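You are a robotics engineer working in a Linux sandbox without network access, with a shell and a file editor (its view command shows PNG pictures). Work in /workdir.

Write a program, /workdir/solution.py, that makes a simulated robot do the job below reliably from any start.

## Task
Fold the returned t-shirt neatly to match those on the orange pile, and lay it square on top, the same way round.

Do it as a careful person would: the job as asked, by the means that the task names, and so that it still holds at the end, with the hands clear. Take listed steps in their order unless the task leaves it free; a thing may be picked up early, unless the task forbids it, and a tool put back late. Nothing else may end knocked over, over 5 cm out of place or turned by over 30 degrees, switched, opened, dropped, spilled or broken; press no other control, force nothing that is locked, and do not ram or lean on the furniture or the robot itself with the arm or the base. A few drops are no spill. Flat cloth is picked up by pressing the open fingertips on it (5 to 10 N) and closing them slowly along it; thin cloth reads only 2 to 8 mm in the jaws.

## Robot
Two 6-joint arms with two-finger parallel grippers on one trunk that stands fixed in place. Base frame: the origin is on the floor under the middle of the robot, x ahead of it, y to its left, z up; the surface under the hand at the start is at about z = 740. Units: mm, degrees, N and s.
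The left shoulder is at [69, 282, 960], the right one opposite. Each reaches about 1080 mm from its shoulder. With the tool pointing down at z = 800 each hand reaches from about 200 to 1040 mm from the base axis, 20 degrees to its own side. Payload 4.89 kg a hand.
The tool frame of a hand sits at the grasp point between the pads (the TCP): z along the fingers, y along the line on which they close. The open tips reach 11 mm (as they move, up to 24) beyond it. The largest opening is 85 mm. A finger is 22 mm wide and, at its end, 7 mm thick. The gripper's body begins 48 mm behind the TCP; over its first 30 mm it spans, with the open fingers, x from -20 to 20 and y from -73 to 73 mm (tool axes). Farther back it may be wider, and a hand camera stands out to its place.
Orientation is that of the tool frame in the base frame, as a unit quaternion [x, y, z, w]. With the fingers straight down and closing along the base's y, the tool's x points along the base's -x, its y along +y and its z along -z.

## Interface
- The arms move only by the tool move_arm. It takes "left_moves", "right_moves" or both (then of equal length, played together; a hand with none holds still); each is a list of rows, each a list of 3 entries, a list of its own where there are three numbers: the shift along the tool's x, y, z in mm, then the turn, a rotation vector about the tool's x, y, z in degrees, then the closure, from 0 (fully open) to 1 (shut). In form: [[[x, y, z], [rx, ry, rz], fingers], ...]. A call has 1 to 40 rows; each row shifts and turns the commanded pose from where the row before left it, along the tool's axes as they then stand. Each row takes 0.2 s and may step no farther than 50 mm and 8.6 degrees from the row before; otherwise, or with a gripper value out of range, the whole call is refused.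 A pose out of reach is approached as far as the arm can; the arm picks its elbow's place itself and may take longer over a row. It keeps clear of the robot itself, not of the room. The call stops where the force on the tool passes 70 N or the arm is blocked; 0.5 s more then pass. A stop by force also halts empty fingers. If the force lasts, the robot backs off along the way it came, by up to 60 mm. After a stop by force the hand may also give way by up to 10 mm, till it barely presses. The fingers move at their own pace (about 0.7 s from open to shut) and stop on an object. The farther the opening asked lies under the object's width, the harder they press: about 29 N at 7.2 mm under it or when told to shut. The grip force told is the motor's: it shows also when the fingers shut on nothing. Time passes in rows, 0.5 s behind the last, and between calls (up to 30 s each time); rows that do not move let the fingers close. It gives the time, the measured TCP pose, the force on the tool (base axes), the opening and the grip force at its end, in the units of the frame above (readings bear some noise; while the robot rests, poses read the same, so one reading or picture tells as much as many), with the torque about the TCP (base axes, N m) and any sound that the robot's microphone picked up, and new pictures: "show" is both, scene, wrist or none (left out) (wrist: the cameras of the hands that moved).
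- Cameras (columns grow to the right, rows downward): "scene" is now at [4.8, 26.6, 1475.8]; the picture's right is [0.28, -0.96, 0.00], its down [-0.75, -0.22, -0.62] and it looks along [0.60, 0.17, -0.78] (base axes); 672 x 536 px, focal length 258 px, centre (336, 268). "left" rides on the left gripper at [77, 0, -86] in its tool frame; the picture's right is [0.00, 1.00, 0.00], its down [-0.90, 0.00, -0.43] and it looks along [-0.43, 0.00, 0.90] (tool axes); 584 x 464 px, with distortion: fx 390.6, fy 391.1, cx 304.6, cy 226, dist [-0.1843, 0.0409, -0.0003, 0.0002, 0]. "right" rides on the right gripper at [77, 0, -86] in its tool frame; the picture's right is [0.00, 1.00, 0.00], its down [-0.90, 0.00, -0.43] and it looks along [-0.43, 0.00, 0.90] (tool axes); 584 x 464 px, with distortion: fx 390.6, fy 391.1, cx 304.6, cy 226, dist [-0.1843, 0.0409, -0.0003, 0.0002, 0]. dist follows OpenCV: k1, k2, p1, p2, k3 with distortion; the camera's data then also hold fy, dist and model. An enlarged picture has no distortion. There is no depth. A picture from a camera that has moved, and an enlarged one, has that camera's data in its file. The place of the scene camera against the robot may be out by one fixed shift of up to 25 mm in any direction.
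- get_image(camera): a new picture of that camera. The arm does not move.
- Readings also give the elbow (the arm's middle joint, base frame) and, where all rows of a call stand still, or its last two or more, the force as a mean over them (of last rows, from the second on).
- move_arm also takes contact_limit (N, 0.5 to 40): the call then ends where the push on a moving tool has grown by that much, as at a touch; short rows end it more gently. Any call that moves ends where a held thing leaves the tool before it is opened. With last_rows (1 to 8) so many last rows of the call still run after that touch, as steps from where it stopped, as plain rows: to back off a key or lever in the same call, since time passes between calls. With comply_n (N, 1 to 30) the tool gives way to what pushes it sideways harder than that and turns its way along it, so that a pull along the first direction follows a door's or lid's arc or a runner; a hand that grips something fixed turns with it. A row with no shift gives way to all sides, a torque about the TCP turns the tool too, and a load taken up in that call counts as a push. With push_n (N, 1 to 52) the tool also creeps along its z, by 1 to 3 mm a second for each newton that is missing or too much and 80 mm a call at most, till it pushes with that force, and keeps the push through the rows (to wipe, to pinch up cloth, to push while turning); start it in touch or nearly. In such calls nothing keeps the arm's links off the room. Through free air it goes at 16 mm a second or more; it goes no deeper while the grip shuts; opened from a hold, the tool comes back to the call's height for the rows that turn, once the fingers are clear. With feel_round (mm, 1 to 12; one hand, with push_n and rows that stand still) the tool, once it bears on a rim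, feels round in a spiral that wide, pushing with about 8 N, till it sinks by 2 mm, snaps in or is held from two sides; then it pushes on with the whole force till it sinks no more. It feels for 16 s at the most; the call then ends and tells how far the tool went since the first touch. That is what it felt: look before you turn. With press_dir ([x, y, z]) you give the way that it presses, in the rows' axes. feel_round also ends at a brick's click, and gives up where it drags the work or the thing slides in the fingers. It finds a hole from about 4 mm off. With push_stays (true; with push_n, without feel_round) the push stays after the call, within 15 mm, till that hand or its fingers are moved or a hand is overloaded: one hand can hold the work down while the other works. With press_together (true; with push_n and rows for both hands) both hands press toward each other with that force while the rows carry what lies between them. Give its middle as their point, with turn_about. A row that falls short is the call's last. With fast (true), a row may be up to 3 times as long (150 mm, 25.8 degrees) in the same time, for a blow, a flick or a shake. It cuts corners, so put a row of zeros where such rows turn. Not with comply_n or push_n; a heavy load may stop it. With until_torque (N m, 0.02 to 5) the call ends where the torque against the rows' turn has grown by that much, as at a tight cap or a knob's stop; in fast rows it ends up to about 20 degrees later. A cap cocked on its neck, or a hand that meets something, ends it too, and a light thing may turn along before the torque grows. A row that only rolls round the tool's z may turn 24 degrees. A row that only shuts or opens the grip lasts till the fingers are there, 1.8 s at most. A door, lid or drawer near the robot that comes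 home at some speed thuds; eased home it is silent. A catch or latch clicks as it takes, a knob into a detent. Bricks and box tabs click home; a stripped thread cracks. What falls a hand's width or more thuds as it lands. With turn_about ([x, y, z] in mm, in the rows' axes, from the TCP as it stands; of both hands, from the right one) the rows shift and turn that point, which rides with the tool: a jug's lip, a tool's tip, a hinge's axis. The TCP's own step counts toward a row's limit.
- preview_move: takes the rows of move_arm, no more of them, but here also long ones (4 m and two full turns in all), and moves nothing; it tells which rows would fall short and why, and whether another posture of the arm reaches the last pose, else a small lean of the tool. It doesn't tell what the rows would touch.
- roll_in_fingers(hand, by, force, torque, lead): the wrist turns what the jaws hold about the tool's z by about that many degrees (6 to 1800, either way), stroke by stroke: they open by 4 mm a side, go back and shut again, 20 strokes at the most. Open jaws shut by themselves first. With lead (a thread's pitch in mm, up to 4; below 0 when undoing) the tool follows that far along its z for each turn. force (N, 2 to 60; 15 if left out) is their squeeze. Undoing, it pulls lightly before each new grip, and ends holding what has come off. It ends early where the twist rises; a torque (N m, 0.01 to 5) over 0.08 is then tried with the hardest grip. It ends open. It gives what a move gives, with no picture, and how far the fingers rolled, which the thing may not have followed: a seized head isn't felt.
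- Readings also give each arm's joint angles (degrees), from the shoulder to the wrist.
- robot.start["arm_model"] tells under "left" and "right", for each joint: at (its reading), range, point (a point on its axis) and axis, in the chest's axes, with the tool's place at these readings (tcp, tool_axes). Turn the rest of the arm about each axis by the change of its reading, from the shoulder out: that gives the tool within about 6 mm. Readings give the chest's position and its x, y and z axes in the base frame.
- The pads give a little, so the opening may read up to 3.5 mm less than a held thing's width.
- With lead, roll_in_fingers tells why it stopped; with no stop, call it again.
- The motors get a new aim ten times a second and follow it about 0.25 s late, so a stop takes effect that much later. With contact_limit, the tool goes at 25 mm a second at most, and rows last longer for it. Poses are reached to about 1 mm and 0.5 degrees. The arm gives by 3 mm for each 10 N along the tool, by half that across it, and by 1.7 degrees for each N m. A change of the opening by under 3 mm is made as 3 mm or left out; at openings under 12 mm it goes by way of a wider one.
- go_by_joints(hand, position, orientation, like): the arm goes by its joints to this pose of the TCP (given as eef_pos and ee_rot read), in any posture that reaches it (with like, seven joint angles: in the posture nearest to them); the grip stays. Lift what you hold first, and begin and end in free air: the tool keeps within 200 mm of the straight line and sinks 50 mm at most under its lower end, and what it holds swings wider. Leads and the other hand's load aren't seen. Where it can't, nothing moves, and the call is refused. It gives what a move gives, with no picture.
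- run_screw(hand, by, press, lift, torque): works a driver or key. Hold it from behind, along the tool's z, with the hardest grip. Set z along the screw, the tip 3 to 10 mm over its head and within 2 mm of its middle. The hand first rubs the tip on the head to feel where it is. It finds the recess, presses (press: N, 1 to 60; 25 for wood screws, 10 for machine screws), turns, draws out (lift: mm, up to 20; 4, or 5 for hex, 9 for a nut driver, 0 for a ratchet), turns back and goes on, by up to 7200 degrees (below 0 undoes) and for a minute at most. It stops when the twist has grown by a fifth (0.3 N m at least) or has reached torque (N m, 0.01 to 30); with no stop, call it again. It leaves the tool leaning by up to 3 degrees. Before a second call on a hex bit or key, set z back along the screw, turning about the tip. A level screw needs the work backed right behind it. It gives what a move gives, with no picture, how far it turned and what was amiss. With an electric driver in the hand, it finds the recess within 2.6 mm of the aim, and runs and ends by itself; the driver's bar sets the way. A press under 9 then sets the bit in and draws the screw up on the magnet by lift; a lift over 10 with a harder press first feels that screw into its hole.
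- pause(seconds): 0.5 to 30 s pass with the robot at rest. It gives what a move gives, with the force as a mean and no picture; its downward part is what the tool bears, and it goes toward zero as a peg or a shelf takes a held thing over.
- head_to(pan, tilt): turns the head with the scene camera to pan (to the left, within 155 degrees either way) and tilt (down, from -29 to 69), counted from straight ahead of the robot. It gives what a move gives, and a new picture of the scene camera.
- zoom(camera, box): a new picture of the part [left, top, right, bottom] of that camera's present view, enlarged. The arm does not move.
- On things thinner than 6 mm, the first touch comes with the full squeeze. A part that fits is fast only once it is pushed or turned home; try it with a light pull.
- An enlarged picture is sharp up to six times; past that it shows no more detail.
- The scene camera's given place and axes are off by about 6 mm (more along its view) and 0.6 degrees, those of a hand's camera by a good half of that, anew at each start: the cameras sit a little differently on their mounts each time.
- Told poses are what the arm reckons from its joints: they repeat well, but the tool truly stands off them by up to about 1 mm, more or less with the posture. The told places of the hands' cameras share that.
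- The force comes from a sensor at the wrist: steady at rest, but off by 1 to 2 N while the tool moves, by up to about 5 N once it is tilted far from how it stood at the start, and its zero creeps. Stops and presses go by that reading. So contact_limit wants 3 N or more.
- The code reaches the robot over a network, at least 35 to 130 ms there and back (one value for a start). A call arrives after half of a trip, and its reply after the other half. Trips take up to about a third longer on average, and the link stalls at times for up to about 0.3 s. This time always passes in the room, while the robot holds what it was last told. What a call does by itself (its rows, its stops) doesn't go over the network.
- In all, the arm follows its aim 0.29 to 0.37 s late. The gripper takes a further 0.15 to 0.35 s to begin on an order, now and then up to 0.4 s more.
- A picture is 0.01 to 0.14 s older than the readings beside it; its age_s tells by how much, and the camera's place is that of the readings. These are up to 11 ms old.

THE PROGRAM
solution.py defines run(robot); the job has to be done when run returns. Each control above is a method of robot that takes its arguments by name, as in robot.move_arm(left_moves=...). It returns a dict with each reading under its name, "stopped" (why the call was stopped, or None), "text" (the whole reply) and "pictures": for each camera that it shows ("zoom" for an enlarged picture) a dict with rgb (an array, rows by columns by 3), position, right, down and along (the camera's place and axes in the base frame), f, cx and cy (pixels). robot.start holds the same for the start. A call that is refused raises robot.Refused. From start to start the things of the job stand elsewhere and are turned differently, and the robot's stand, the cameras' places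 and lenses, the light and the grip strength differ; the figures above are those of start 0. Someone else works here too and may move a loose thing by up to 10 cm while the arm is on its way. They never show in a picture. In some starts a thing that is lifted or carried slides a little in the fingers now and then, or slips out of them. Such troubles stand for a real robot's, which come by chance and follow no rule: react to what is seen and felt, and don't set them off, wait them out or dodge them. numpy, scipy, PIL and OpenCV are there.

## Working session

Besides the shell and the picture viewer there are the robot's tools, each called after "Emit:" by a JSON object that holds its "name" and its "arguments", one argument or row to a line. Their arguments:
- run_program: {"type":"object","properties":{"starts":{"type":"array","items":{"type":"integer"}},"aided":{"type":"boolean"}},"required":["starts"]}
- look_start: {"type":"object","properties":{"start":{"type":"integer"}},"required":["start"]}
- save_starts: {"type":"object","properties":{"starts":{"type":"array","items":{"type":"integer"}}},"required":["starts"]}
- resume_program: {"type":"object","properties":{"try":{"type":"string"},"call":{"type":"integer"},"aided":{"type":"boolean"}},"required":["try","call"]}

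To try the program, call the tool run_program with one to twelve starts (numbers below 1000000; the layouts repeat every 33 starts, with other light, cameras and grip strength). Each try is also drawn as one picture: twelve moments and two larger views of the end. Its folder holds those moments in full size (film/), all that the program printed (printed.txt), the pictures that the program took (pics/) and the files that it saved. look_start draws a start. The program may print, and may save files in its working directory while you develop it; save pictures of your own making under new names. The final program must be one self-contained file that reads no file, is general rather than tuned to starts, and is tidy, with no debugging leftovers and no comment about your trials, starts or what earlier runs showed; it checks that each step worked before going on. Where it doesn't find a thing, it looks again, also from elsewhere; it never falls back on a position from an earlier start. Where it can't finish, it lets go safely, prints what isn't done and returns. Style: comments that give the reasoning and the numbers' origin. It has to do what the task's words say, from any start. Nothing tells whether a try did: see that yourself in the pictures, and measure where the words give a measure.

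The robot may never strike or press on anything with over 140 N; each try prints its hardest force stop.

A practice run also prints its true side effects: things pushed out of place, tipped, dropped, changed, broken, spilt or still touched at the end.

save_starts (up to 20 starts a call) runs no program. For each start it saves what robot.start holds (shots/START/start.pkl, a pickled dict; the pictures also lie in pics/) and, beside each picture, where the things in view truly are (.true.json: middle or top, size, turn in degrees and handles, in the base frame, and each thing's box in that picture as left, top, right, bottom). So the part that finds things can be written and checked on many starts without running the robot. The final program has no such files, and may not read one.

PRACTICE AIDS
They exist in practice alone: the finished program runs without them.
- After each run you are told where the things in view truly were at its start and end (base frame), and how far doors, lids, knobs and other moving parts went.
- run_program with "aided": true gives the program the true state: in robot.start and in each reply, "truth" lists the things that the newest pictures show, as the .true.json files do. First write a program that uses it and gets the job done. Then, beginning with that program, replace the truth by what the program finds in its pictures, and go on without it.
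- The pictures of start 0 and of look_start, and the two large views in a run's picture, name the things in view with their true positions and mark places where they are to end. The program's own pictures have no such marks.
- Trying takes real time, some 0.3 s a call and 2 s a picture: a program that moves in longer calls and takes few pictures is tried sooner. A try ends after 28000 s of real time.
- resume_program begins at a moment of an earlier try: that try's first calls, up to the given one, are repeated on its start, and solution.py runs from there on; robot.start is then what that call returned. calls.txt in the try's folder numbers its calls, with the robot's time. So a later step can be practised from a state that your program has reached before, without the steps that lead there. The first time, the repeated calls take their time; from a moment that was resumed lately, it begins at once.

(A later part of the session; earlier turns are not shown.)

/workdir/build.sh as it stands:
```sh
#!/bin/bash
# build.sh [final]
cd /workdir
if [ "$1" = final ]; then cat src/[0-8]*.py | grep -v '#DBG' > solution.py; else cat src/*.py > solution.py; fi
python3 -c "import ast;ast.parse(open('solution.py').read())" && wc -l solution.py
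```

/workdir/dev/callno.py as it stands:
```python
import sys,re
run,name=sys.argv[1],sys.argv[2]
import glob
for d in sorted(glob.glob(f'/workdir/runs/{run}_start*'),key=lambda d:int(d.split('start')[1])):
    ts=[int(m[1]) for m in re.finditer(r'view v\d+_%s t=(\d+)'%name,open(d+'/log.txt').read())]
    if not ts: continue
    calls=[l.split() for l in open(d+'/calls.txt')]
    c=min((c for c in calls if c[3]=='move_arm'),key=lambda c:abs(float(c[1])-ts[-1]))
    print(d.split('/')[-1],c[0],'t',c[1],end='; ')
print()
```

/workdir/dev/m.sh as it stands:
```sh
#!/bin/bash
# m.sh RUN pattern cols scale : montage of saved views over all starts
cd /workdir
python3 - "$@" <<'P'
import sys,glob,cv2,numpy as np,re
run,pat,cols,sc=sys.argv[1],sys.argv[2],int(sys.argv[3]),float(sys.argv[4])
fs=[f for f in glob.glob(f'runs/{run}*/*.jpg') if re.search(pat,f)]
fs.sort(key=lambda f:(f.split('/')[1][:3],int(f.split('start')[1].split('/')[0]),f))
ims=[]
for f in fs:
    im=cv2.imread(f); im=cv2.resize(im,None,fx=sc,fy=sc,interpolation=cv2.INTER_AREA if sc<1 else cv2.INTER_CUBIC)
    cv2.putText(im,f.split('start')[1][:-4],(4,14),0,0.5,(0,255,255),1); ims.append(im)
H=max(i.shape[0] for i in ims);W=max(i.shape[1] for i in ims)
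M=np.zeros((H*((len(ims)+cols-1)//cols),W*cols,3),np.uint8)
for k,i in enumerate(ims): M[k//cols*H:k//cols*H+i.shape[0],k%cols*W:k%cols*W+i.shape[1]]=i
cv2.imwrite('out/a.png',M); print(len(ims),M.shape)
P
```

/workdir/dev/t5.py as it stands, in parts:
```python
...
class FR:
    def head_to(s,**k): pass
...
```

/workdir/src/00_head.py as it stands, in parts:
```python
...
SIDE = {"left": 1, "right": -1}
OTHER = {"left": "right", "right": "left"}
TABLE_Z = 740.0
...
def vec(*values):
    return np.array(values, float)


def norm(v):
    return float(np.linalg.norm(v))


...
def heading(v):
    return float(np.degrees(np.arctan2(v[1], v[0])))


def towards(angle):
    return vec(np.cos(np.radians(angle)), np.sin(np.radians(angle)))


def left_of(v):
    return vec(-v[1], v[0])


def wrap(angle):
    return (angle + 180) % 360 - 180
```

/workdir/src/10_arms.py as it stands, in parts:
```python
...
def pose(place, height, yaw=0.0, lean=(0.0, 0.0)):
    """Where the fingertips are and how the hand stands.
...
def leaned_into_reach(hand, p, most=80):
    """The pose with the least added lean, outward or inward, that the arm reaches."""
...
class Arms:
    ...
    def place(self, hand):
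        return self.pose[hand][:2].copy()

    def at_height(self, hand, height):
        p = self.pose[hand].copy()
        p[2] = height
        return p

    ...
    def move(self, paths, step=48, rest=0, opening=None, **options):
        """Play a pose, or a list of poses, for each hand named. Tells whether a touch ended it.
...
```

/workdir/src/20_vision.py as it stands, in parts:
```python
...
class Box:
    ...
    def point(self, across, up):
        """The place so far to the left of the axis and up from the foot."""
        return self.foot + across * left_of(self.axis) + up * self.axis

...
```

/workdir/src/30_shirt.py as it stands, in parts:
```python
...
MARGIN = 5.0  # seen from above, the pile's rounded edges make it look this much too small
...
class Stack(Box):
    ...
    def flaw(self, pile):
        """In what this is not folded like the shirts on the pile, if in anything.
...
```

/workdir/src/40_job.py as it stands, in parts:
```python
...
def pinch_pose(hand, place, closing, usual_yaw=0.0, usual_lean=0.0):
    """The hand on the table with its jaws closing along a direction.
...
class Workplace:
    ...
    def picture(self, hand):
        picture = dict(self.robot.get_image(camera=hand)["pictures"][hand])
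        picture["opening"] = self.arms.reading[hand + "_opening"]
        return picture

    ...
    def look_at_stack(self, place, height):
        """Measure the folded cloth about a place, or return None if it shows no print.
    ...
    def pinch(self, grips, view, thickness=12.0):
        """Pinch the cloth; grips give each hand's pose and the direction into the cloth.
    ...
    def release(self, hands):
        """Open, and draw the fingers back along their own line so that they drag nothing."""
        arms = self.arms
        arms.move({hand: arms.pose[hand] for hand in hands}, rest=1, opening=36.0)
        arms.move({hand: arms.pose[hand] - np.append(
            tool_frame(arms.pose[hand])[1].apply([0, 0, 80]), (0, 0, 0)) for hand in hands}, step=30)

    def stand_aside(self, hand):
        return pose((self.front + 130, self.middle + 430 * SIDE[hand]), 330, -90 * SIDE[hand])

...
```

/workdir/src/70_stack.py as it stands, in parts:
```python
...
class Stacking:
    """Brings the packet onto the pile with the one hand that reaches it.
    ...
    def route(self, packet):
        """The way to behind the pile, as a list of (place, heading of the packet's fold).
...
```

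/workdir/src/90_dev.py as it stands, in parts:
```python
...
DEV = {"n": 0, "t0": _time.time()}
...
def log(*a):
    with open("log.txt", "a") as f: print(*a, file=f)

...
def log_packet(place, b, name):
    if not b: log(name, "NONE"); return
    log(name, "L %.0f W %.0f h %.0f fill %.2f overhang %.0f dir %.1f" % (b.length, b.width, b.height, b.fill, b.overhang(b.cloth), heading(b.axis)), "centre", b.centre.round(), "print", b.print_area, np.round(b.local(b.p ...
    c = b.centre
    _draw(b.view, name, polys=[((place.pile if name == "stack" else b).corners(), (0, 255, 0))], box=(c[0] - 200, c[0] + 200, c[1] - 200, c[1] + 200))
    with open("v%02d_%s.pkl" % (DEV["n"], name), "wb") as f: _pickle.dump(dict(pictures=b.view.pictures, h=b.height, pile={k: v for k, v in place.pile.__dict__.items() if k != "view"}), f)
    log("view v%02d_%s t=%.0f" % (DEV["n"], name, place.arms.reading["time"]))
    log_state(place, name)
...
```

View /workdir/out/a.png

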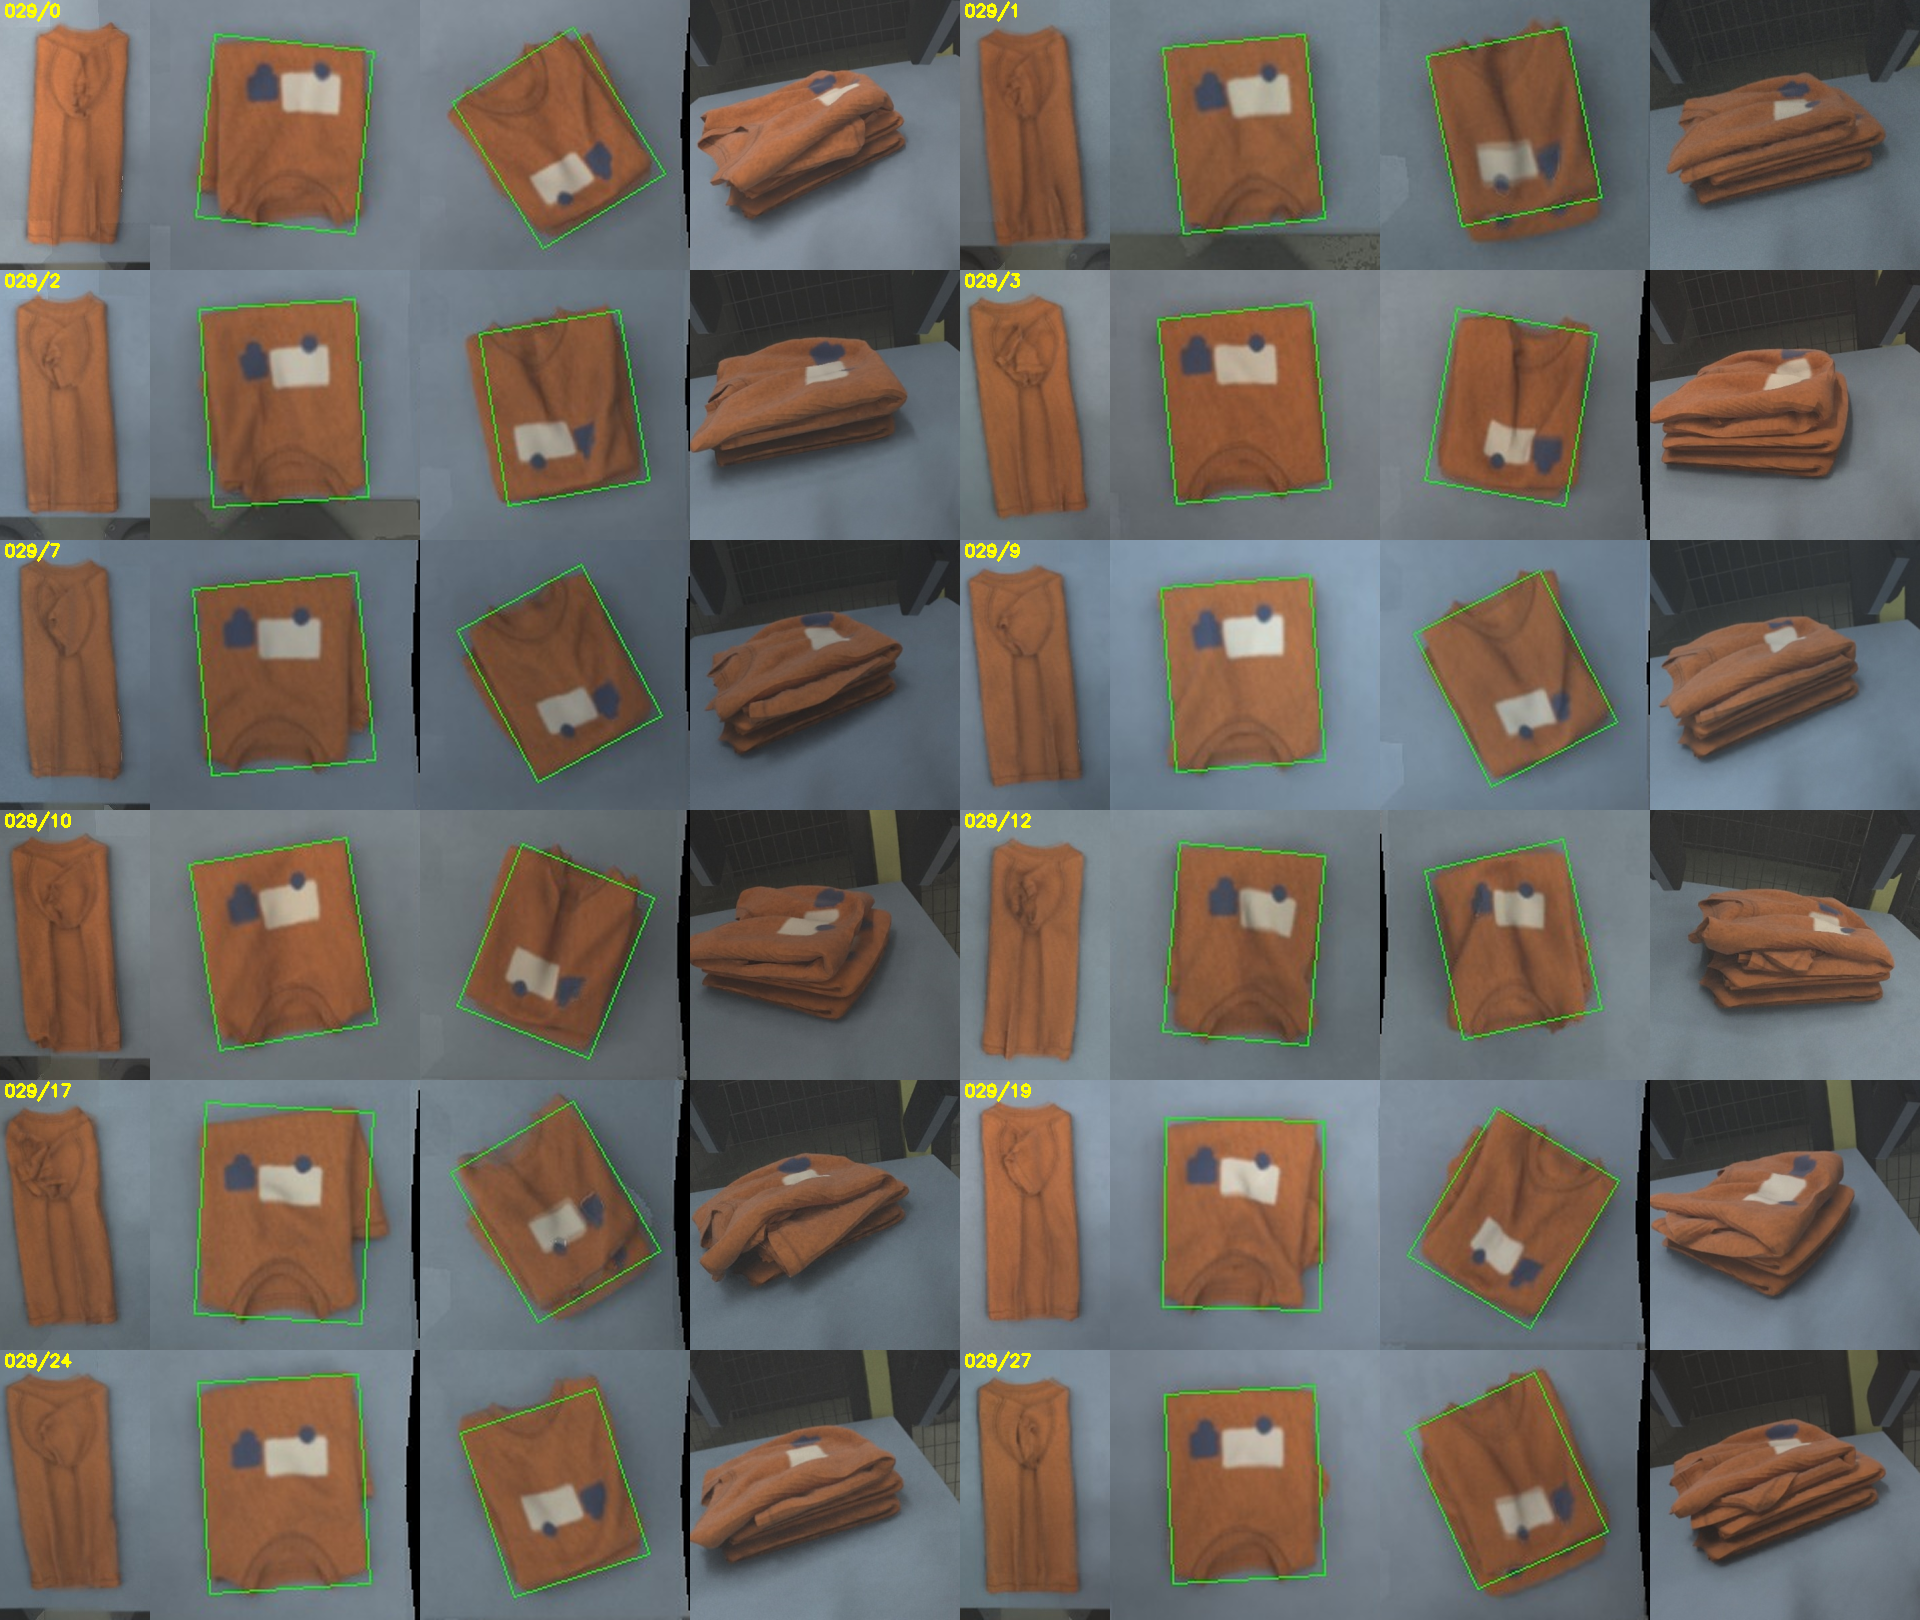

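```bash
cd /workdir; for s in 0 1 2 3 7 9 10 12 17 19 24 27; do echo "== $s $(grep -E '^pile' runs/029_start$s/log.txt | tail -1 | cut -c1-80)";  grep -E "^body t|^packet t|^stack t" runs/029_start$s/log.txt | tail -3 | cut -c1-170; done; python3 dev/callno.py 029 packet; grep -n "" runs/029_start10/calls.txt | tail -42 | cut -c1-100; tail -32 runs/029_start1/calls_log.txt | cut -c1-200
```

```text
== 0 pile [ 703. -440.] dir 31.8 size 218 x 179 h 45.1 fill 0.95 print 5260 [ 5. 46.]
body t=358 [[411, -42, 757], [404, 37, 755], [722, -36, 752], [711, -33, 771]] [828, -21, 742] 0.52 777.0
packet t=383 [[502, 0, 756], [499, 62, 752], [557, -20, 759], [608, -92, 741]] [472, 0, 743] 0.28 780.0
stack t=424 [[773, -378, 791], [808, -428, 790], [710, -391, 793], [631, -368, 773]] [787, -366, 784] 0.28 823.0
== 1 pile [ 843. -589.] dir 11.7 size 219 x 180 h 29.2 fill 0.95 print 5708 [ 5. 46.]
body t=253 [[529, -55, 761], [536, 26, 757], [831, 35, 757], [843, 45, 771]] [942, 22, 742] 0.5 775.0
packet t=279 [[568, -49, 751], [575, 26, 750], [627, 62, 763], [630, -72, 749]] [524, -18, 745] 0.27 779.0
stack t=318 [[904, -537, 799], [918, -607, 790], [867, -652, 796], [843, -515, 791]] [946, -568, 780] 0.25 820.0
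== 2 pile [ 778. -570.] dir 9.9 size 219 x 179 h 42.2 fill 0.95 print 5552 [ 5. 46.] 
body t=260 [[528, -31, 753], [533, 43, 756], [863, 15, 760], [845, 42, 764]] [949, 19, 742] 0.53 770.0
packet t=285 [[569, -38, 748], [572, 23, 749], [600, 69, 756], [641, -67, 749]] [515, -20, 742] 0.29 783.0
stack t=327 [[843, -520, 791], [859, -565, 799], [834, -612, 793], [769, -493, 791]] [889, -531, 782] 0.27 830.0
== 3 pile [ 596. -844.] dir -10.1 size 219 x 179 h 43.0 fill 0.94 print 5052 [ 6. 47.
body t=249 [[417, -226, 762], [404, -161, 757], [711, -102, 763], [694, -145, 764]] [823, -123, 742] 0.52 777.0
packet t=275 [[499, -210, 748], [489, -150, 756], [587, -94, 753], [547, -231, 749]] [462, -157, 742] 0.28 777.0
stack t=320 [[680, -826, 791], [680, -861, 802], [581, -903, 796], [640, -790, 792]] [698, -862, 787] 0.24 824.0
== 7 pile [ 689. -439.] dir 28.3 size 216 x 178 h 35.2 fill 0.95 print 5652 [ 5. 46.]
body t=258 [[422, -55, 752], [424, 32, 751], [721, 46, 757], [737, 57, 779]] [841, 18, 742] 0.53 781.0
packet t=284 [[521, -83, 748], [514, 1, 750], [591, 68, 751], [579, -62, 750]] [480, -8, 742] 0.29 774.0
stack t=322 [[729, -353, 792], [763, -420, 806], [722, -505, 790], [680, -396, 789]] [787, -395, 793] 0.27 823.0
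== 9 pile [ 581. -896.] dir 27.2 size 215 x 177 h 35.8 fill 0.95 print 5964 [ 5. 45.]
body t=250 [[412, -220, 759], [407, -149, 759], [729, -177, 756], [729, -114, 766]] [824, -134, 742] 0.53 771.0
packet t=274 [[498, -202, 749], [496, -143, 750], [540, -102, 751], [559, -216, 750]] [458, -166, 742] 0.28 779.0
stack t=316 [[641, -834, 790], [672, -883, 791], [643, -942, 791], [577, -844, 791]] [686, -869, 786] 0.27 822.0
== 10 pile [ 602. -672.] dir -22.1 size 218 x 179 h 42.5 fill 0.94 print 5200 [ 6. 47.
body t=257 [[432, -75, 750], [439, 14, 758], [759, -32, 751], [746, 10, 765]] [850, 1, 743] 0.53 770.0
packet t=286 [[522, -81, 750], [523, 11, 753], [578, 34, 755], [612, -106, 757]] [482, -35, 742] 0.29 782.0
stack t=331 [[708, -659, 791], [672, -726, 797], [614, -720, 797], [646, -589, 797]] [714, -707, 780] 0.26 826.0
== 12 pile [735. 567.] dir -167.5 size 218 x 178 h 36.2 fill 0.95 print 5472 [ 5. 47.]
body t=342 [[409, -22, 758], [394, 50, 756], [696, 40, 764], [730, 15, 778]] [820, -13, 742] 0.51 781.0
packet t=366 [[499, -7, 751], [483, 49, 753], [531, 70, 749], [529, -73, 754]] [440, 7, 742] 0.28 788.0
stack t=405 [[670, 535, 791], [650, 581, 791], [688, 617, 790], [719, 474, 788]] [621, 560, 782] 0.27 821.0
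== 17 pile [ 555. -686.] dir 30.3 size 217 x 179 h 36.0 fill 0.95 print 5616 [ 5. 46.]
body t=421 [[405, -38, 769], [410, 24, 748], [694, 96, 760], [708, 49, 768]] [822, 41, 742] 0.51 779.0
packet t=453 [[530, -81, 768], [524, -24, 746], [534, 81, 748], [528, -74, 748]] [446, -3, 742] 0.33 779.0
stack t=496 [[561, -591, 805], [593, -630, 799], [667, -715, 776], [573, -599, 788]] [653, -625, 748] 0.29 824.0
== 19 pile [ 502. -646.] dir -31.0 size 218 x 179 h 39.5 fill 0.94 print 5480 [ 6. 46.
body t=274 [[423, -59, 753], [411, 4, 757], [701, -5, 763], [737, 30, 769]] [836, -8, 742] 0.51 775.0
packet t=298 [[514, -72, 748], [498, -7, 751], [580, 52, 753], [559, -120, 750]] [461, -11, 742] 0.29 781.0
stack t=341 [[588, -640, 792], [566, -691, 796], [467, -709, 794], [573, -560, 787]] [590, -711, 783] 0.28 825.0
== 24 pile [ 548. -513.] dir 18.2 size 217 x 179 h 36.6 fill 0.95 print 5504 [ 6. 47.]
body t=243 [[414, -11, 757], [418, 34, 760], [748, 17, 750], [734, 77, 763]] [831, 46, 742] 0.53 765.0
packet t=277 [[528, -49, 752], [524, 4, 749], [510, -22, 749], [493, 38, 749]] [432, -5, 742] 0.33 775.0
stack t=316 [[588, -455, 791], [601, -506, 790], [609, -465, 788], [644, -519, 782]] [663, -477, 754] 0.3 819.0
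== 27 pile [ 569. -703.] dir 24.4 size 218 x 179 h 35.8 fill 0.95 print 5364 [ 6. 47.]
body t=254 [[405, -21, 754], [405, 28, 759], [733, -6, 752], [727, 9, 768]] [821, 25, 742] 0.5 777.0
packet t=278 [[493, -18, 753], [490, 28, 755], [529, -17, 757], [551, -82, 742]] [451, 12, 742] 0.27 781.0
stack t=321 [[640, -654, 791], [646, -703, 797], [594, -670, 797], [558, -607, 784]] [676, -675, 791] 0.26 817.0
029_start0 203 t 383.2; 029_start1 148 t 278.6; 029_start2 148 t 285.3; 029_start3 148 t 275.3; 029_start7 148 t 284.0; 029_start9 148 t 274.5; 029_start10 152 t 286.1; 029_start12 203 t 366.3; 029_start17 242 t 453.2; 029_start19 165 t 298.4; 029_start24 157 t 276.7; 029_start27 152 t 277.5; 
139:139 258.0 s get_image
140:140 261.4 s move_arm
141:141 261.5 s get_image
142:142 263.1 s move_arm
143:143 265.5 s move_arm
144:144 267.7 s move_arm
145:145 270.0 s move_arm
146:146 271.4 s move_arm
147:147 277.1 s move_arm
148:148 278.9 s move_arm
149:149 280.2 s move_arm
150:150 283.8 s move_arm
151:151 283.9 s get_image
152:152 286.1 s move_arm
153:153 286.2 s get_image
154:154 287.4 s get_image
155:155 291.8 s move_arm
156:156 291.9 s get_image
157:157 294.1 s move_arm
158:158 294.2 s get_image
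159:159 295.4 s get_image
160:160 299.9 s move_arm
161:161 300.1 s get_image
162:162 302.4 s move_arm
163:163 305.1 s move_arm
164:164 306.9 s move_arm
165:165 315.8 s move_arm
166:166 320.7 s move_arm
167:167 322.4 s move_arm
168:168 323.7 s move_arm
169:169 329.5 s move_arm
170:170 329.6 s get_image
171:171 331.1 s move_arm
172:172 331.2 s get_image
173:173 332.3 s get_image
174:174 332.5 s get_image
175:175 337.6 s move_arm
176:176 337.8 s get_image
177:177 338.9 s move_arm
178:178 340.0 s move_arm
179:179 341.1 s move_arm
180:180 346.5 s move_arm
t=249.4 real=1508 l [553, -17, 82, 0, 1, -35] miss 3.5 F[-2.1, -0.5, -0.1] open 36.0 gf 0 | r [841, 72, 82, 0, 1, -35] miss 4.3 F[-1.9, -0.9, -2.2] open 36.4 gf 0 | 
t=253.1 real=1510 l [760, 190, 400, -90, 0, 0] miss 5.9 F[-0.3, 0.3, 0.1] open 85.3 gf 0 | r [760, -190, 400, 90, 0, 0] miss 4.4 F[0.1, -0.9, -0.2] open 84.8 gf 0 | 
t=256.6 real=1516 l [923, 100, 85, -84, 1, -12] miss 3.1 F[-1.4, 0.2, -0.2] open 46.3 gf 0 | r [935, -46, 85, 96, -2, 30] miss 3.1 F[0.4, 0.6, 1.0] open 46.1 gf 0 | 
moved? gone 0 come 0 of 23792
t=258.4 real=1520 l [923, 100, 29, -84, 1, -12] miss 3.0 F[-1.3, -0.4, 0.4] open 46.3 gf 0 | r [935, -46, 29, 96, -2, 30] miss 2.9 F[0.2, 0.9, 0.8] open 46.1 gf 0 | 
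t=260.6 real=1534 l [923, 100, -8, -84, 1, -12] miss 12.3 F[-0.9, 0.5, 2.0] open 46.3 gf 0 | stopped in row 8 (left hand): the force on the tool changed by as much as was asked; the commanded pose now
t=262.6 real=1548 r [935, -46, -8, 96, -2, 30] miss 18.0 F[-0.2, 0.6, 2.7] open 46.1 gf 0 | stopped in row 7 (right hand): the force on the tool changed by as much as was asked; the commanded pose now
t=265.1 real=1567 l [923, 100, 3, -84, 1, -12] miss 5.0 F[-2.4, -0.1, 5.9] open 3.6 gf 41 | r [935, -46, 9, 96, -2, 30] miss 3.0 F[-0.2, 0.8, 4.9] open 2.8 gf 40 | 
t=266.3 real=1576 l [937, 102, 15, -84, 1, -12] miss 3.0 F[-1.0, 0.3, 0.5] open 3.6 gf 40 | r [960, -44, 21, 96, -2, 30] miss 3.0 F[-0.8, 1.1, -0.3] open 2.8 gf 41 | 
t=271.1 real=1619 l [544, 65, 26, -84, 41, -8] miss 5.8 F[0.6, -0.7, 2.0] open 3.6 gf 41 | r [551, -88, 26, 96, 38, 34] miss 2.0 F[-1.8, 1.0, -0.9] open 2.8 gf 41 | 
t=272.9 real=1633 l [544, 65, 26, -84, 41, -8] miss 5.8 F[0.4, 0.0, 1.9] open 36.4 gf 0 | r [551, -88, 26, 96, 38, 34] miss 2.1 F[-1.9, 0.6, -1.0] open 35.6 gf 0 | 
t=274.2 real=1643 l [492, 75, 86, -84, 41, -8] miss 6.2 F[0.7, 0.0, 1.1] open 36.4 gf 0 | r [505, -130, 76, 96, 38, 34] miss 2.0 F[-1.7, 0.9, -1.7] open 35.6 gf 0 | 
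t=277.0 real=1646 r [545, 37, 370, 90, 0, -13] miss 3.6 F[0.0, -0.5, -1.0] open 85.3 gf 0 | l [642, 430, 330, -90, 0, 0] miss 9.7 F[-0.3, 0.5, 0.3] open 85.3 gf 0 | 
t=278.6 real=1648 r [685, 37, 370, 90, 0, -13] miss 3.9 F[-0.5, -0.8, -0.5] open 85.3 gf 0 | l [642, 430, 330, -90, 0, 0] miss 0.8 F[0.0, 0.6, -0.2] open 85.3 gf 0 | 
t=283.4 real=1654 r [773, -547, 370, 90, 0, -13] miss 3.0 F[-0.1, -0.5, -0.6] open 85.3 gf 0 | l [642, 430, 330, -90, 0, 0] miss 0.7 F[0.0, 0.0, -0.1] open 85.3 gf 0 | 
t=285.1 real=1657 r [913, -547, 370, 90, 0, -13] miss 3.5 F[-0.7, -0.5, -1.2] open 85.3 gf 0 | l [642, 430, 330, -90, 0, 0] miss 0.5 F[-0.2, 0.1, 0.5] open 85.3 gf 0 | 
t=289.7 real=1663 r [738, 5, 100, 96, 0, 0] miss 1.6 F[0.2, -0.6, -0.4] open 46.3 gf 0 | 
moved? gone 0 come 0 of 23456
t=291.3 real=1665 r [738, 5, 44, 96, 0, 0] miss 1.8 F[-0.3, -0.3, -0.3] open 46.3 gf 0 | 
t=294.0 real=1681 r [738, 5, -8, 96, 0, 0] miss 12.1 F[-0.4, -0.3, 1.5] open 46.3 gf 1 | stopped in row 11 (right hand): the force on the tool changed by as much as was asked; the commanded pose now l
t=295.8 real=1697 r [738, 5, 3, 96, 0, 0] miss 3.3 F[1.5, -0.6, 5.0] open 3.6 gf 41 | 
t=304.6 real=1769 r [963, -564, 99, -78, 2, 0] miss 4.0 F[-0.1, 0.0, -0.8] open 3.6 gf 42 | 
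t=307.8 real=1797 r [754, -607, 47, -78, 34, 7] miss 2.5 F[-1.2, -0.1, -1.6] open 3.6 gf 40 | 
t=309.8 real=1808 r [754, -607, 47, -78, 34, 7] miss 3.1 F[-1.6, -0.7, 1.0] open 36.8 gf 0 | 
t=311.1 real=1812 r [709, -617, 113, -78, 34, 7] miss 2.3 F[-1.7, -0.6, -2.4] open 36.4 gf 0 | 
t=316.4 real=1815 r [773, -547, 370, 90, 0, -13] miss 3.1 F[-0.2, -0.9, -0.9] open 85.3 gf 0 | l [642, 430, 330, -90, 0, 0] miss 0.4 F[-0.7, -0.3, -0.3] open 85.3 gf 0 | 
t=318.0 real=1818 r [913, -547, 370, 90, 0, -13] miss 4.4 F[-0.3, -1.0, -0.9] open 85.3 gf 0 | l [642, 430, 330, -90, 0, 0] miss 0.2 F[-1.0, -0.1, -0.2] open 85.3 gf 0 | 
t=324.6 real=1826 r [783, -419, 150, -90, 12, -38] miss 2.2 F[-1.6, -1.2, -0.7] open 85.3 gf 0 | 
t=325.9 real=1827 l [642, 430, 330, -90, 0, 0] miss 0.5 F[-0.8, -0.2, 0.2] open 85.3 gf 0 | 
t=327.1 real=1828 l [642, 430, 330, -90, 0, 0] miss 0.5 F[-0.5, -0.4, 0.2] open 85.3 gf 0 | 
t=328.2 real=1829 r [783, -419, 150, -90, 12, -38] miss 2.3 F[-1.5, -1.5, -0.4] open 85.3 gf 0 | 
t=333.6 real=1832 r [642, -430, 330, 90, 0, 0] miss 2.2 F[0.0, -0.4, -0.7] open 85.3 gf 0 | 
```

```bash
cd /workdir; cp -r src dev/src_029; cat >> src/90_dev.py <<'E'
def peek(place, name, at, size=330):
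    r = place.robot
    p = r.head_to(pan=heading(at), tilt=float(np.degrees(np.arctan2(700, norm(at) - 30))))["pictures"]["scene"]
    d = vec(at[0], at[1], TABLE_Z + 50) - p["position"]; z = d @ p["along"]
    u, v = p["cx"] + p["f"] * (d @ p["right"]) / z, p["cy"] + p["f"] * (d @ p["down"]) / z
    w = p["f"] * size / z / 2
    im = r.zoom(camera="scene", box=[int(u - w * 1.2), int(v - w), int(u + w * 1.2), int(v + w)])["pictures"]["zoom"]["rgb"]
    DEV["n"] += 1; cv2.imwrite("v%02d_%s.jpg" % (DEV["n"], name), im[..., ::-1])
def touch_height(place, spot, yaw):
    h = place.carrier
    place.arms.move({h: leaned_into_reach(h, pose(spot, 100, yaw))}, opening=0.0)
    place.arms.move({h: leaned_into_reach(h, pose(spot, 10, yaw))}, step=5, contact_limit=3)
    z = place.arms.pose[h][2]; log("touch", z, place.arms.reading[h + "_wrist_force"])
    place.arms.move({h: place.arms.at_height(h, 120)})
    return z
E
cat > src/95_opt.py <<'E'
OPTIONS = {"from": "029", "lenient": True}
def resumed(place):
    packet = place.look_at_stack(vec(586, -24), 27); log_packet(place, packet, "packet")
    pile, hand, arms = place.pile, place.carrier, place.arms
    touch_height(place, pile.point(0, 50), 90)
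    pile.height = 42
    st = Stacking(place); route = st.route(packet)
    first, last = route[0][1], route[-1][1]
    grip = pinch_pose(hand, packet.point(0, 6), packet.axis, (first - last) / 2)
    peek(place, "p0", packet.centre)
    place.pinch({hand: (grip, packet.axis)}, packet.view, thickness=40)
    peek(place, "p1", packet.centre)
    twist = grip[3] - first
    path = [pose(spot, pile.height + 70, course + twist) for spot, course in route]
    for up, height, lean in ((80, 70, 15), (40, 45, 28), (21 - MARGIN / 2, 18, 35)):
        path.append(pose(pile.point(0, up), pile.height + height, last + twist, lean * pile.axis))
    for i, p in enumerate(path):
        if i == 1: continue
        arms.move({hand: p}, step=25)
        if i != 7: peek(place, "s%d" % i, p[:2] - 90 * towards(p[3] - twist))
    place.release([hand])
    arms.move({hand: place.stand_aside(hand) + (0, 100, 100, 0, 0, 0)})
    peek(place, "end", pile.centre)
    log(st.flaw())
E
./build.sh
```

```text
1400 solution.py
```

Emit:
{"name": "resume_program", "arguments": {
  "try": "029_start10",
  "call": 154,
  "aided": true
}}

```text
start 10: the program ran to its end; ended at 367 s after 52 calls; force stops 0; side effects: none; picture: runs/030_start10/film.png
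truly, at the start (base frame, mm): returned t-shirt middle [684.0, -24.0, 762.0], its own corners (two of the hem, then the upper outer ends) [[640.0, -10.0, 741.0], [679.0, -39.0, 762.0], [593.0, 31.0, 743.0], [662.0, -102.0, 741.0]], the middle of its top edge [773.0, 66.0, 744.0], 24% lying open
truly, at the end (base frame, mm): returned t-shirt middle [608.0, -665.0, 796.0], its own corners (two of the hem, then the upper outer ends) [[703.0, -645.0, 790.0], [663.0, -729.0, 796.0], [606.0, -722.0, 796.0], [637.0, -580.0, 792.0]], the middle of its top edge [711.0, -707.0, 787.0], 27% lying open; folded orange t-shirt middle [604.0, -673.0, 771.0], turned -112.0 degrees; folded orange t-shirt middle [613.0, -669.0, 750.0], turned -115.0 degrees
```

```bash
cd /workdir; cut -c1-200 runs/030_start10/log.txt; dev/m.sh 030 'v\d+_(p\d|s\d|end|stack|side)' 4 0.7
```

```text
option from 029
option lenient True
packet L 222 W 189 h 27 fill 0.95 overhang 2 dir -170.8 centre [586. -24.] print 4844.0 [-1. 63.] flaw None
view v01_packet t=291
packet t=291 [[522, -81, 750], [523, 11, 753], [578, 34, 755], [612, -106, 757]] [482, -35, 742] 0.29 782.0
touch 42.60000000000002 [-0.2, -0.1, 0.7]
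stack L 222 W 183 h 72 fill 0.94 overhang 4 dir -16.7 centre [ 610. -667.] print 4208.0 [ 1. 61.] flaw is not smooth
view v12_stack t=358
stack t=358 [[703, -645, 790], [663, -729, 796], [606, -722, 796], [637, -580, 792]] [711, -707, 787] 0.27 831.0
on pile: up 30 turn 5.3 foot [-3.  3.] overhang 20 print [-3. 17.]
truth corners [[-88.0, 20.0], [-60.0, 225.0], [110.0, 202.0], [85.0, 7.0]] neck [  8. 223.] top 49.0
is not smooth
12 (1125, 1880, 3)
```

View /workdir/out/a.png

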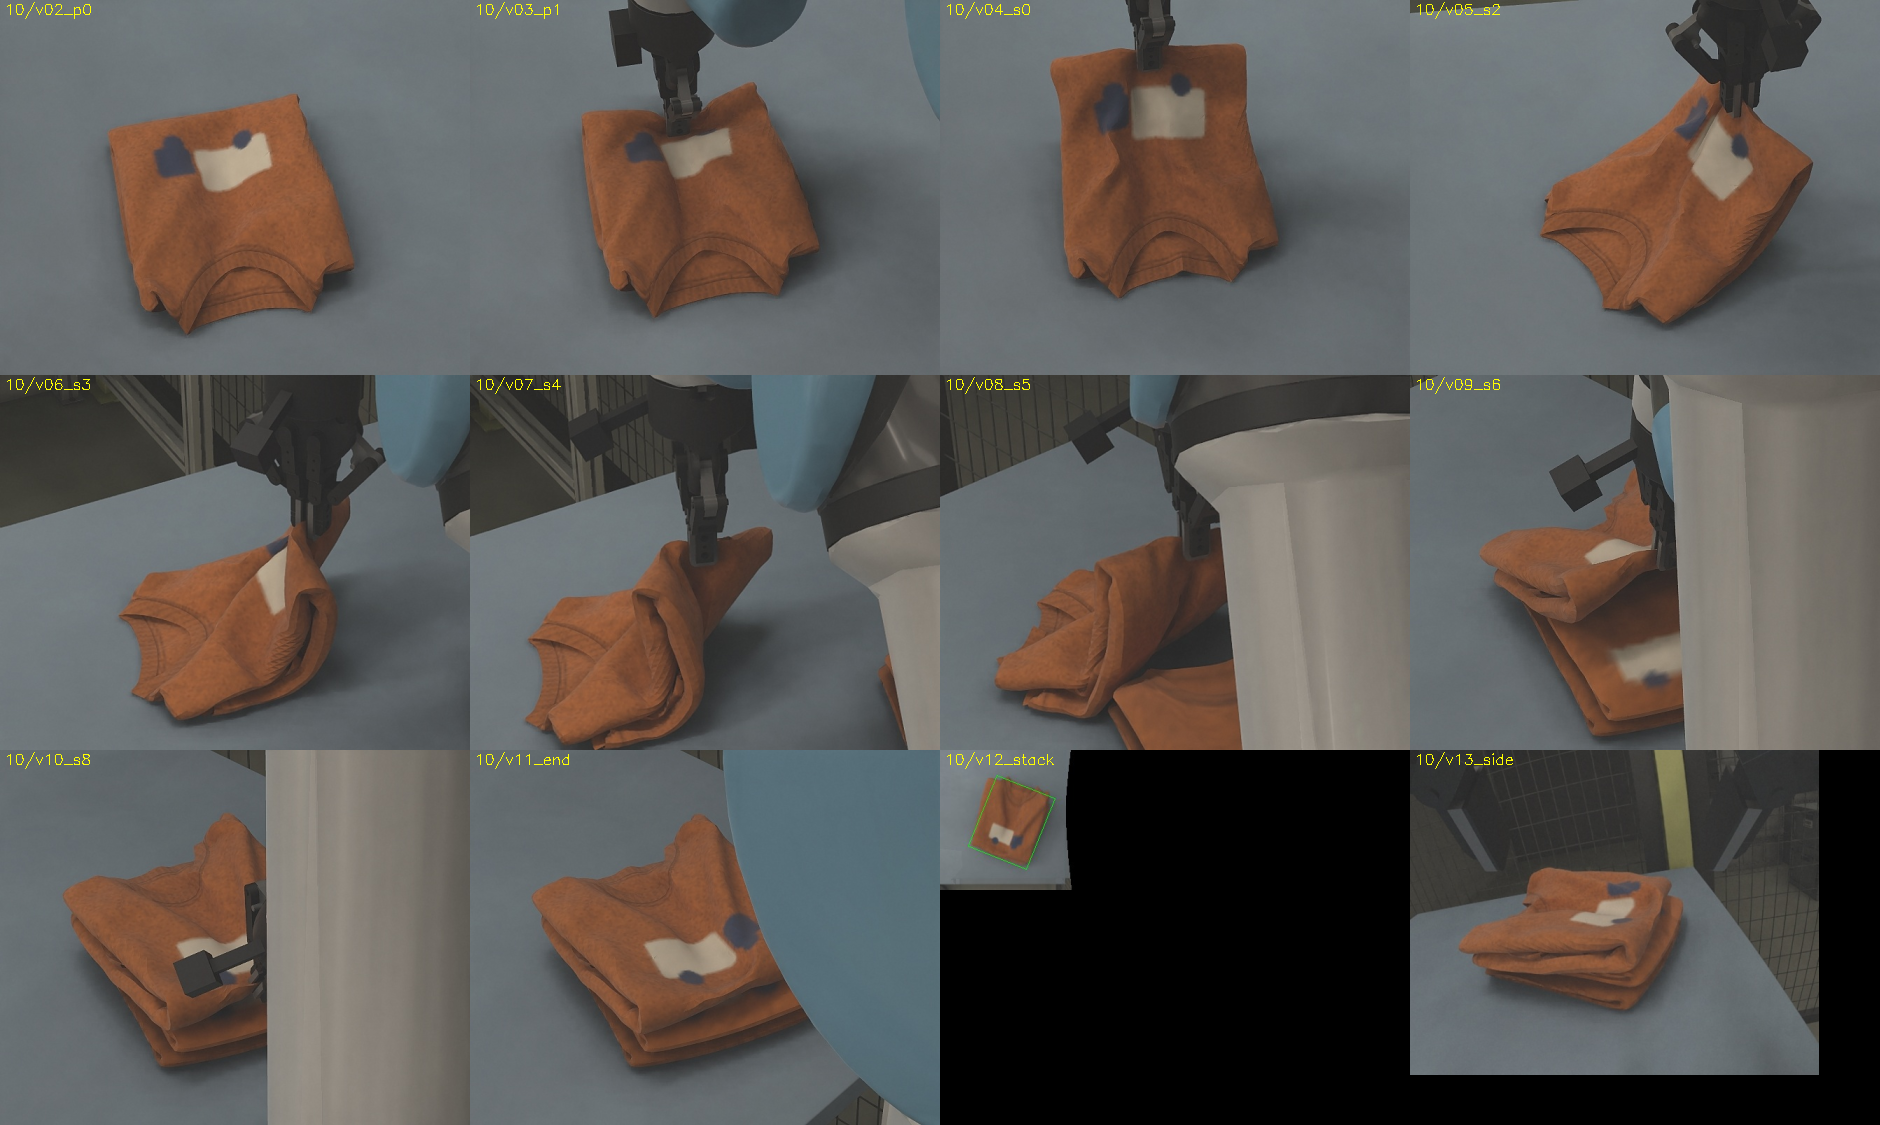

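```bash
cd /workdir; cat >> src/90_dev.py <<'E'
def peek2(place, name, at, size=330):
    h = OTHER[place.carrier]; s = SIDE[h]
    spot = vec(np.clip(at[0], 500, 800), s * max(s * place.pile.centre[1] + 480, -230))
    place.arms.move({h: pose(spot, 280, -90 * s, (0, -28 * s))}, opening=85.0)
    p = place.picture(h)
    d = vec(at[0], at[1], TABLE_Z + 60) - p["position"]; z = d @ p["along"]
    u, v = p["cx"] + p["f"] * (d @ p["right"]) / z, p["cy"] + p["f"] * (d @ p["down"]) / z
    w = p["f"] * size / z / 2
    box = [int(np.clip(x, 0, m)) for x, m in zip([u - w * 1.2, v - w, u + w * 1.2, v + w], (583, 463, 583, 463))]
    im = place.robot.zoom(camera=h, box=box)["pictures"]["zoom"]["rgb"]
    DEV["n"] += 1; cv2.imwrite("v%02d_%s.jpg" % (DEV["n"], name), im[..., ::-1])
def trailer_route(packet, pile, arm, R, S, R1=0):
    """list of (hitch, heading, stage)"""
    c0, first = packet.point(0, 6 + arm), heading(-packet.axis)
    c1 = pile.point(0, 18 + arm + S)
    inward = np.sign((c0 - c1) @ left_of(pile.axis))
    O = c1 + R * inward * left_of(pile.axis)
    turn = -inward  # +1 left
    t1 = np.sign(wrap(heading(O - c0) - first))
    O1 = c0 + R1 * t1 * left_of(towards(first))
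    travel = heading(O - O1) - np.degrees(np.arcsin((turn * R - t1 * R1) / norm(O - O1)))
    travel = first + wrap(travel - first)
    last = travel + wrap(heading(-pile.axis) - travel)
    a = [(O1 - R1 * t1 * left_of(towards(h)) + arm * towards(h), h) for h in np.linspace(first, travel, 9)]
    b = [(O - R * turn * left_of(towards(h)) + arm * towards(h), h) for h in np.linspace(travel, last, 11)]
    return a, b
E
cat > src/95_opt.py <<'E'
OPTIONS = {"from": "029", "lenient": True}
def resumed(place):
    packet = place.look_at_stack(vec(586, -24), 27)
    pile, hand, arms = place.pile, place.carrier, place.arms
    pile.height = 42
    a, b = trailer_route(packet, pile, 105, 150, 60, 0)
    first, last = a[0][1], b[-1][1]
    log([(np.round(p).tolist(), round(h)) for p, h in a + b])
    grip = pinch_pose(hand, packet.point(0, 6), packet.axis, (first - last) / 2)
    place.pinch({hand: (grip, packet.axis)}, packet.view, thickness=40)
    twist = grip[3] - first
    def go(path, name, far=False):
        arms.move({hand: path}, step=25); p = path[-1]
        (peek2 if far else peek)(place, name, p[:2] - 90 * towards(p[3] - twist))
    go([pose(p, 35, h + twist) for p, h in a[:5]], "s0")
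    go([pose(p, 35, h + twist) for p, h in a[5:]], "s1")
    p, h = b[0]
    go([pose(p - 150 * towards(h), 35, h + twist)], "s2")
    go([pose(p - 60 * towards(h), 100, h + twist), pose(p, 100, h + twist)], "s3")
    go([pose(p, 100, h + twist) for p, h in b[1:5]], "s4", True)
    go([pose(p, 100, h + twist) for p, h in b[5:8]], "s5", True)
    go([pose(p, 100, h + twist) for p, h in b[8:]], "s6", True)
    go([pose(pile.point(0, up), pile.height + height, last + twist, lean * pile.axis) for up, height, lean in ((40, 45, 28), (21 - MARGIN / 2, 18, 35))], "s7", True)
    place.release([hand])
    peek2(place, "end", pile.centre)
    log(Stacking(place).flaw())
E
./build.sh
```

```text
1428 solution.py
```

Emit:
{"name": "resume_program", "arguments": {
  "try": "029_start10",
  "call": 154,
  "aided": true
}}

```text
start 10: the program ran to its end; ended at 357 s after 50 calls; force stops 0; side effects: none; picture: runs/031_start10/film.png
truly, at the start (base frame, mm): returned t-shirt middle [684.0, -24.0, 762.0], its own corners (two of the hem, then the upper outer ends) [[640.0, -10.0, 741.0], [679.0, -39.0, 762.0], [593.0, 31.0, 743.0], [662.0, -102.0, 741.0]], the middle of its top edge [773.0, 66.0, 744.0], 24% lying open
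truly, at the end (base frame, mm): returned t-shirt middle [603.0, -682.0, 798.0], its own corners (two of the hem, then the upper outer ends) [[689.0, -692.0, 797.0], [650.0, -746.0, 794.0], [593.0, -732.0, 797.0], [647.0, -621.0, 794.0]], the middle of its top edge [694.0, -742.0, 795.0], 25% lying open; folded orange t-shirt middle [582.0, -661.0, 771.0], turned -115.0 degrees; folded orange t-shirt middle [604.0, -663.0, 750.0], turned -116.0 degrees
```

```bash
cd /workdir; cut -c1-500 runs/031_start10/log.txt; dev/m.sh 031 'v\d+_(p\d|s\d|end|stack|side)' 4 0.7
```

```text
option from 029
option lenient True
[([690.0, -7.0], 9), ([692.0, -22.0], 1), ([691.0, -38.0], -8), ([687.0, -54.0], -17), ([682.0, -68.0], -25), ([674.0, -82.0], -34), ([664.0, -94.0], -42), ([653.0, -105.0], -51), ([640.0, -114.0], -60), ([910.0, -575.0], -60), ([900.0, -620.0], -74), ([880.0, -661.0], -88), ([851.0, -695.0], -102), ([814.0, -722.0], -117), ([772.0, -738.0], -131), ([727.0, -744.0], -145), ([682.0, -738.0], -159), ([640.0, -721.0], -174), ([603.0, -695.0], -188), ([574.0, -660.0], -202)]
stack L 249 W 181 h 59 fill 0.94 overhang 2 dir -24.8 centre [ 596. -673.] print 4884.0 [ 3. 79.] flaw is not the size of the others
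view v10_stack t=349
stack t=349 [[689, -692, 797], [650, -746, 794], [593, -732, 797], [647, -621, 794]] [694, -742, 795] 0.25 830.0
on pile: up 17 turn -2.8 foot [  2. -21.] overhang 23 print [-4. 12.]
truth corners [[-87.0, 10.0], [-79.0, 220.0], [68.0, 212.0], [86.0, 28.0]] neck [-31. 220.] top 48.0
is not square on the pile
11 (1125, 1880, 3)
```

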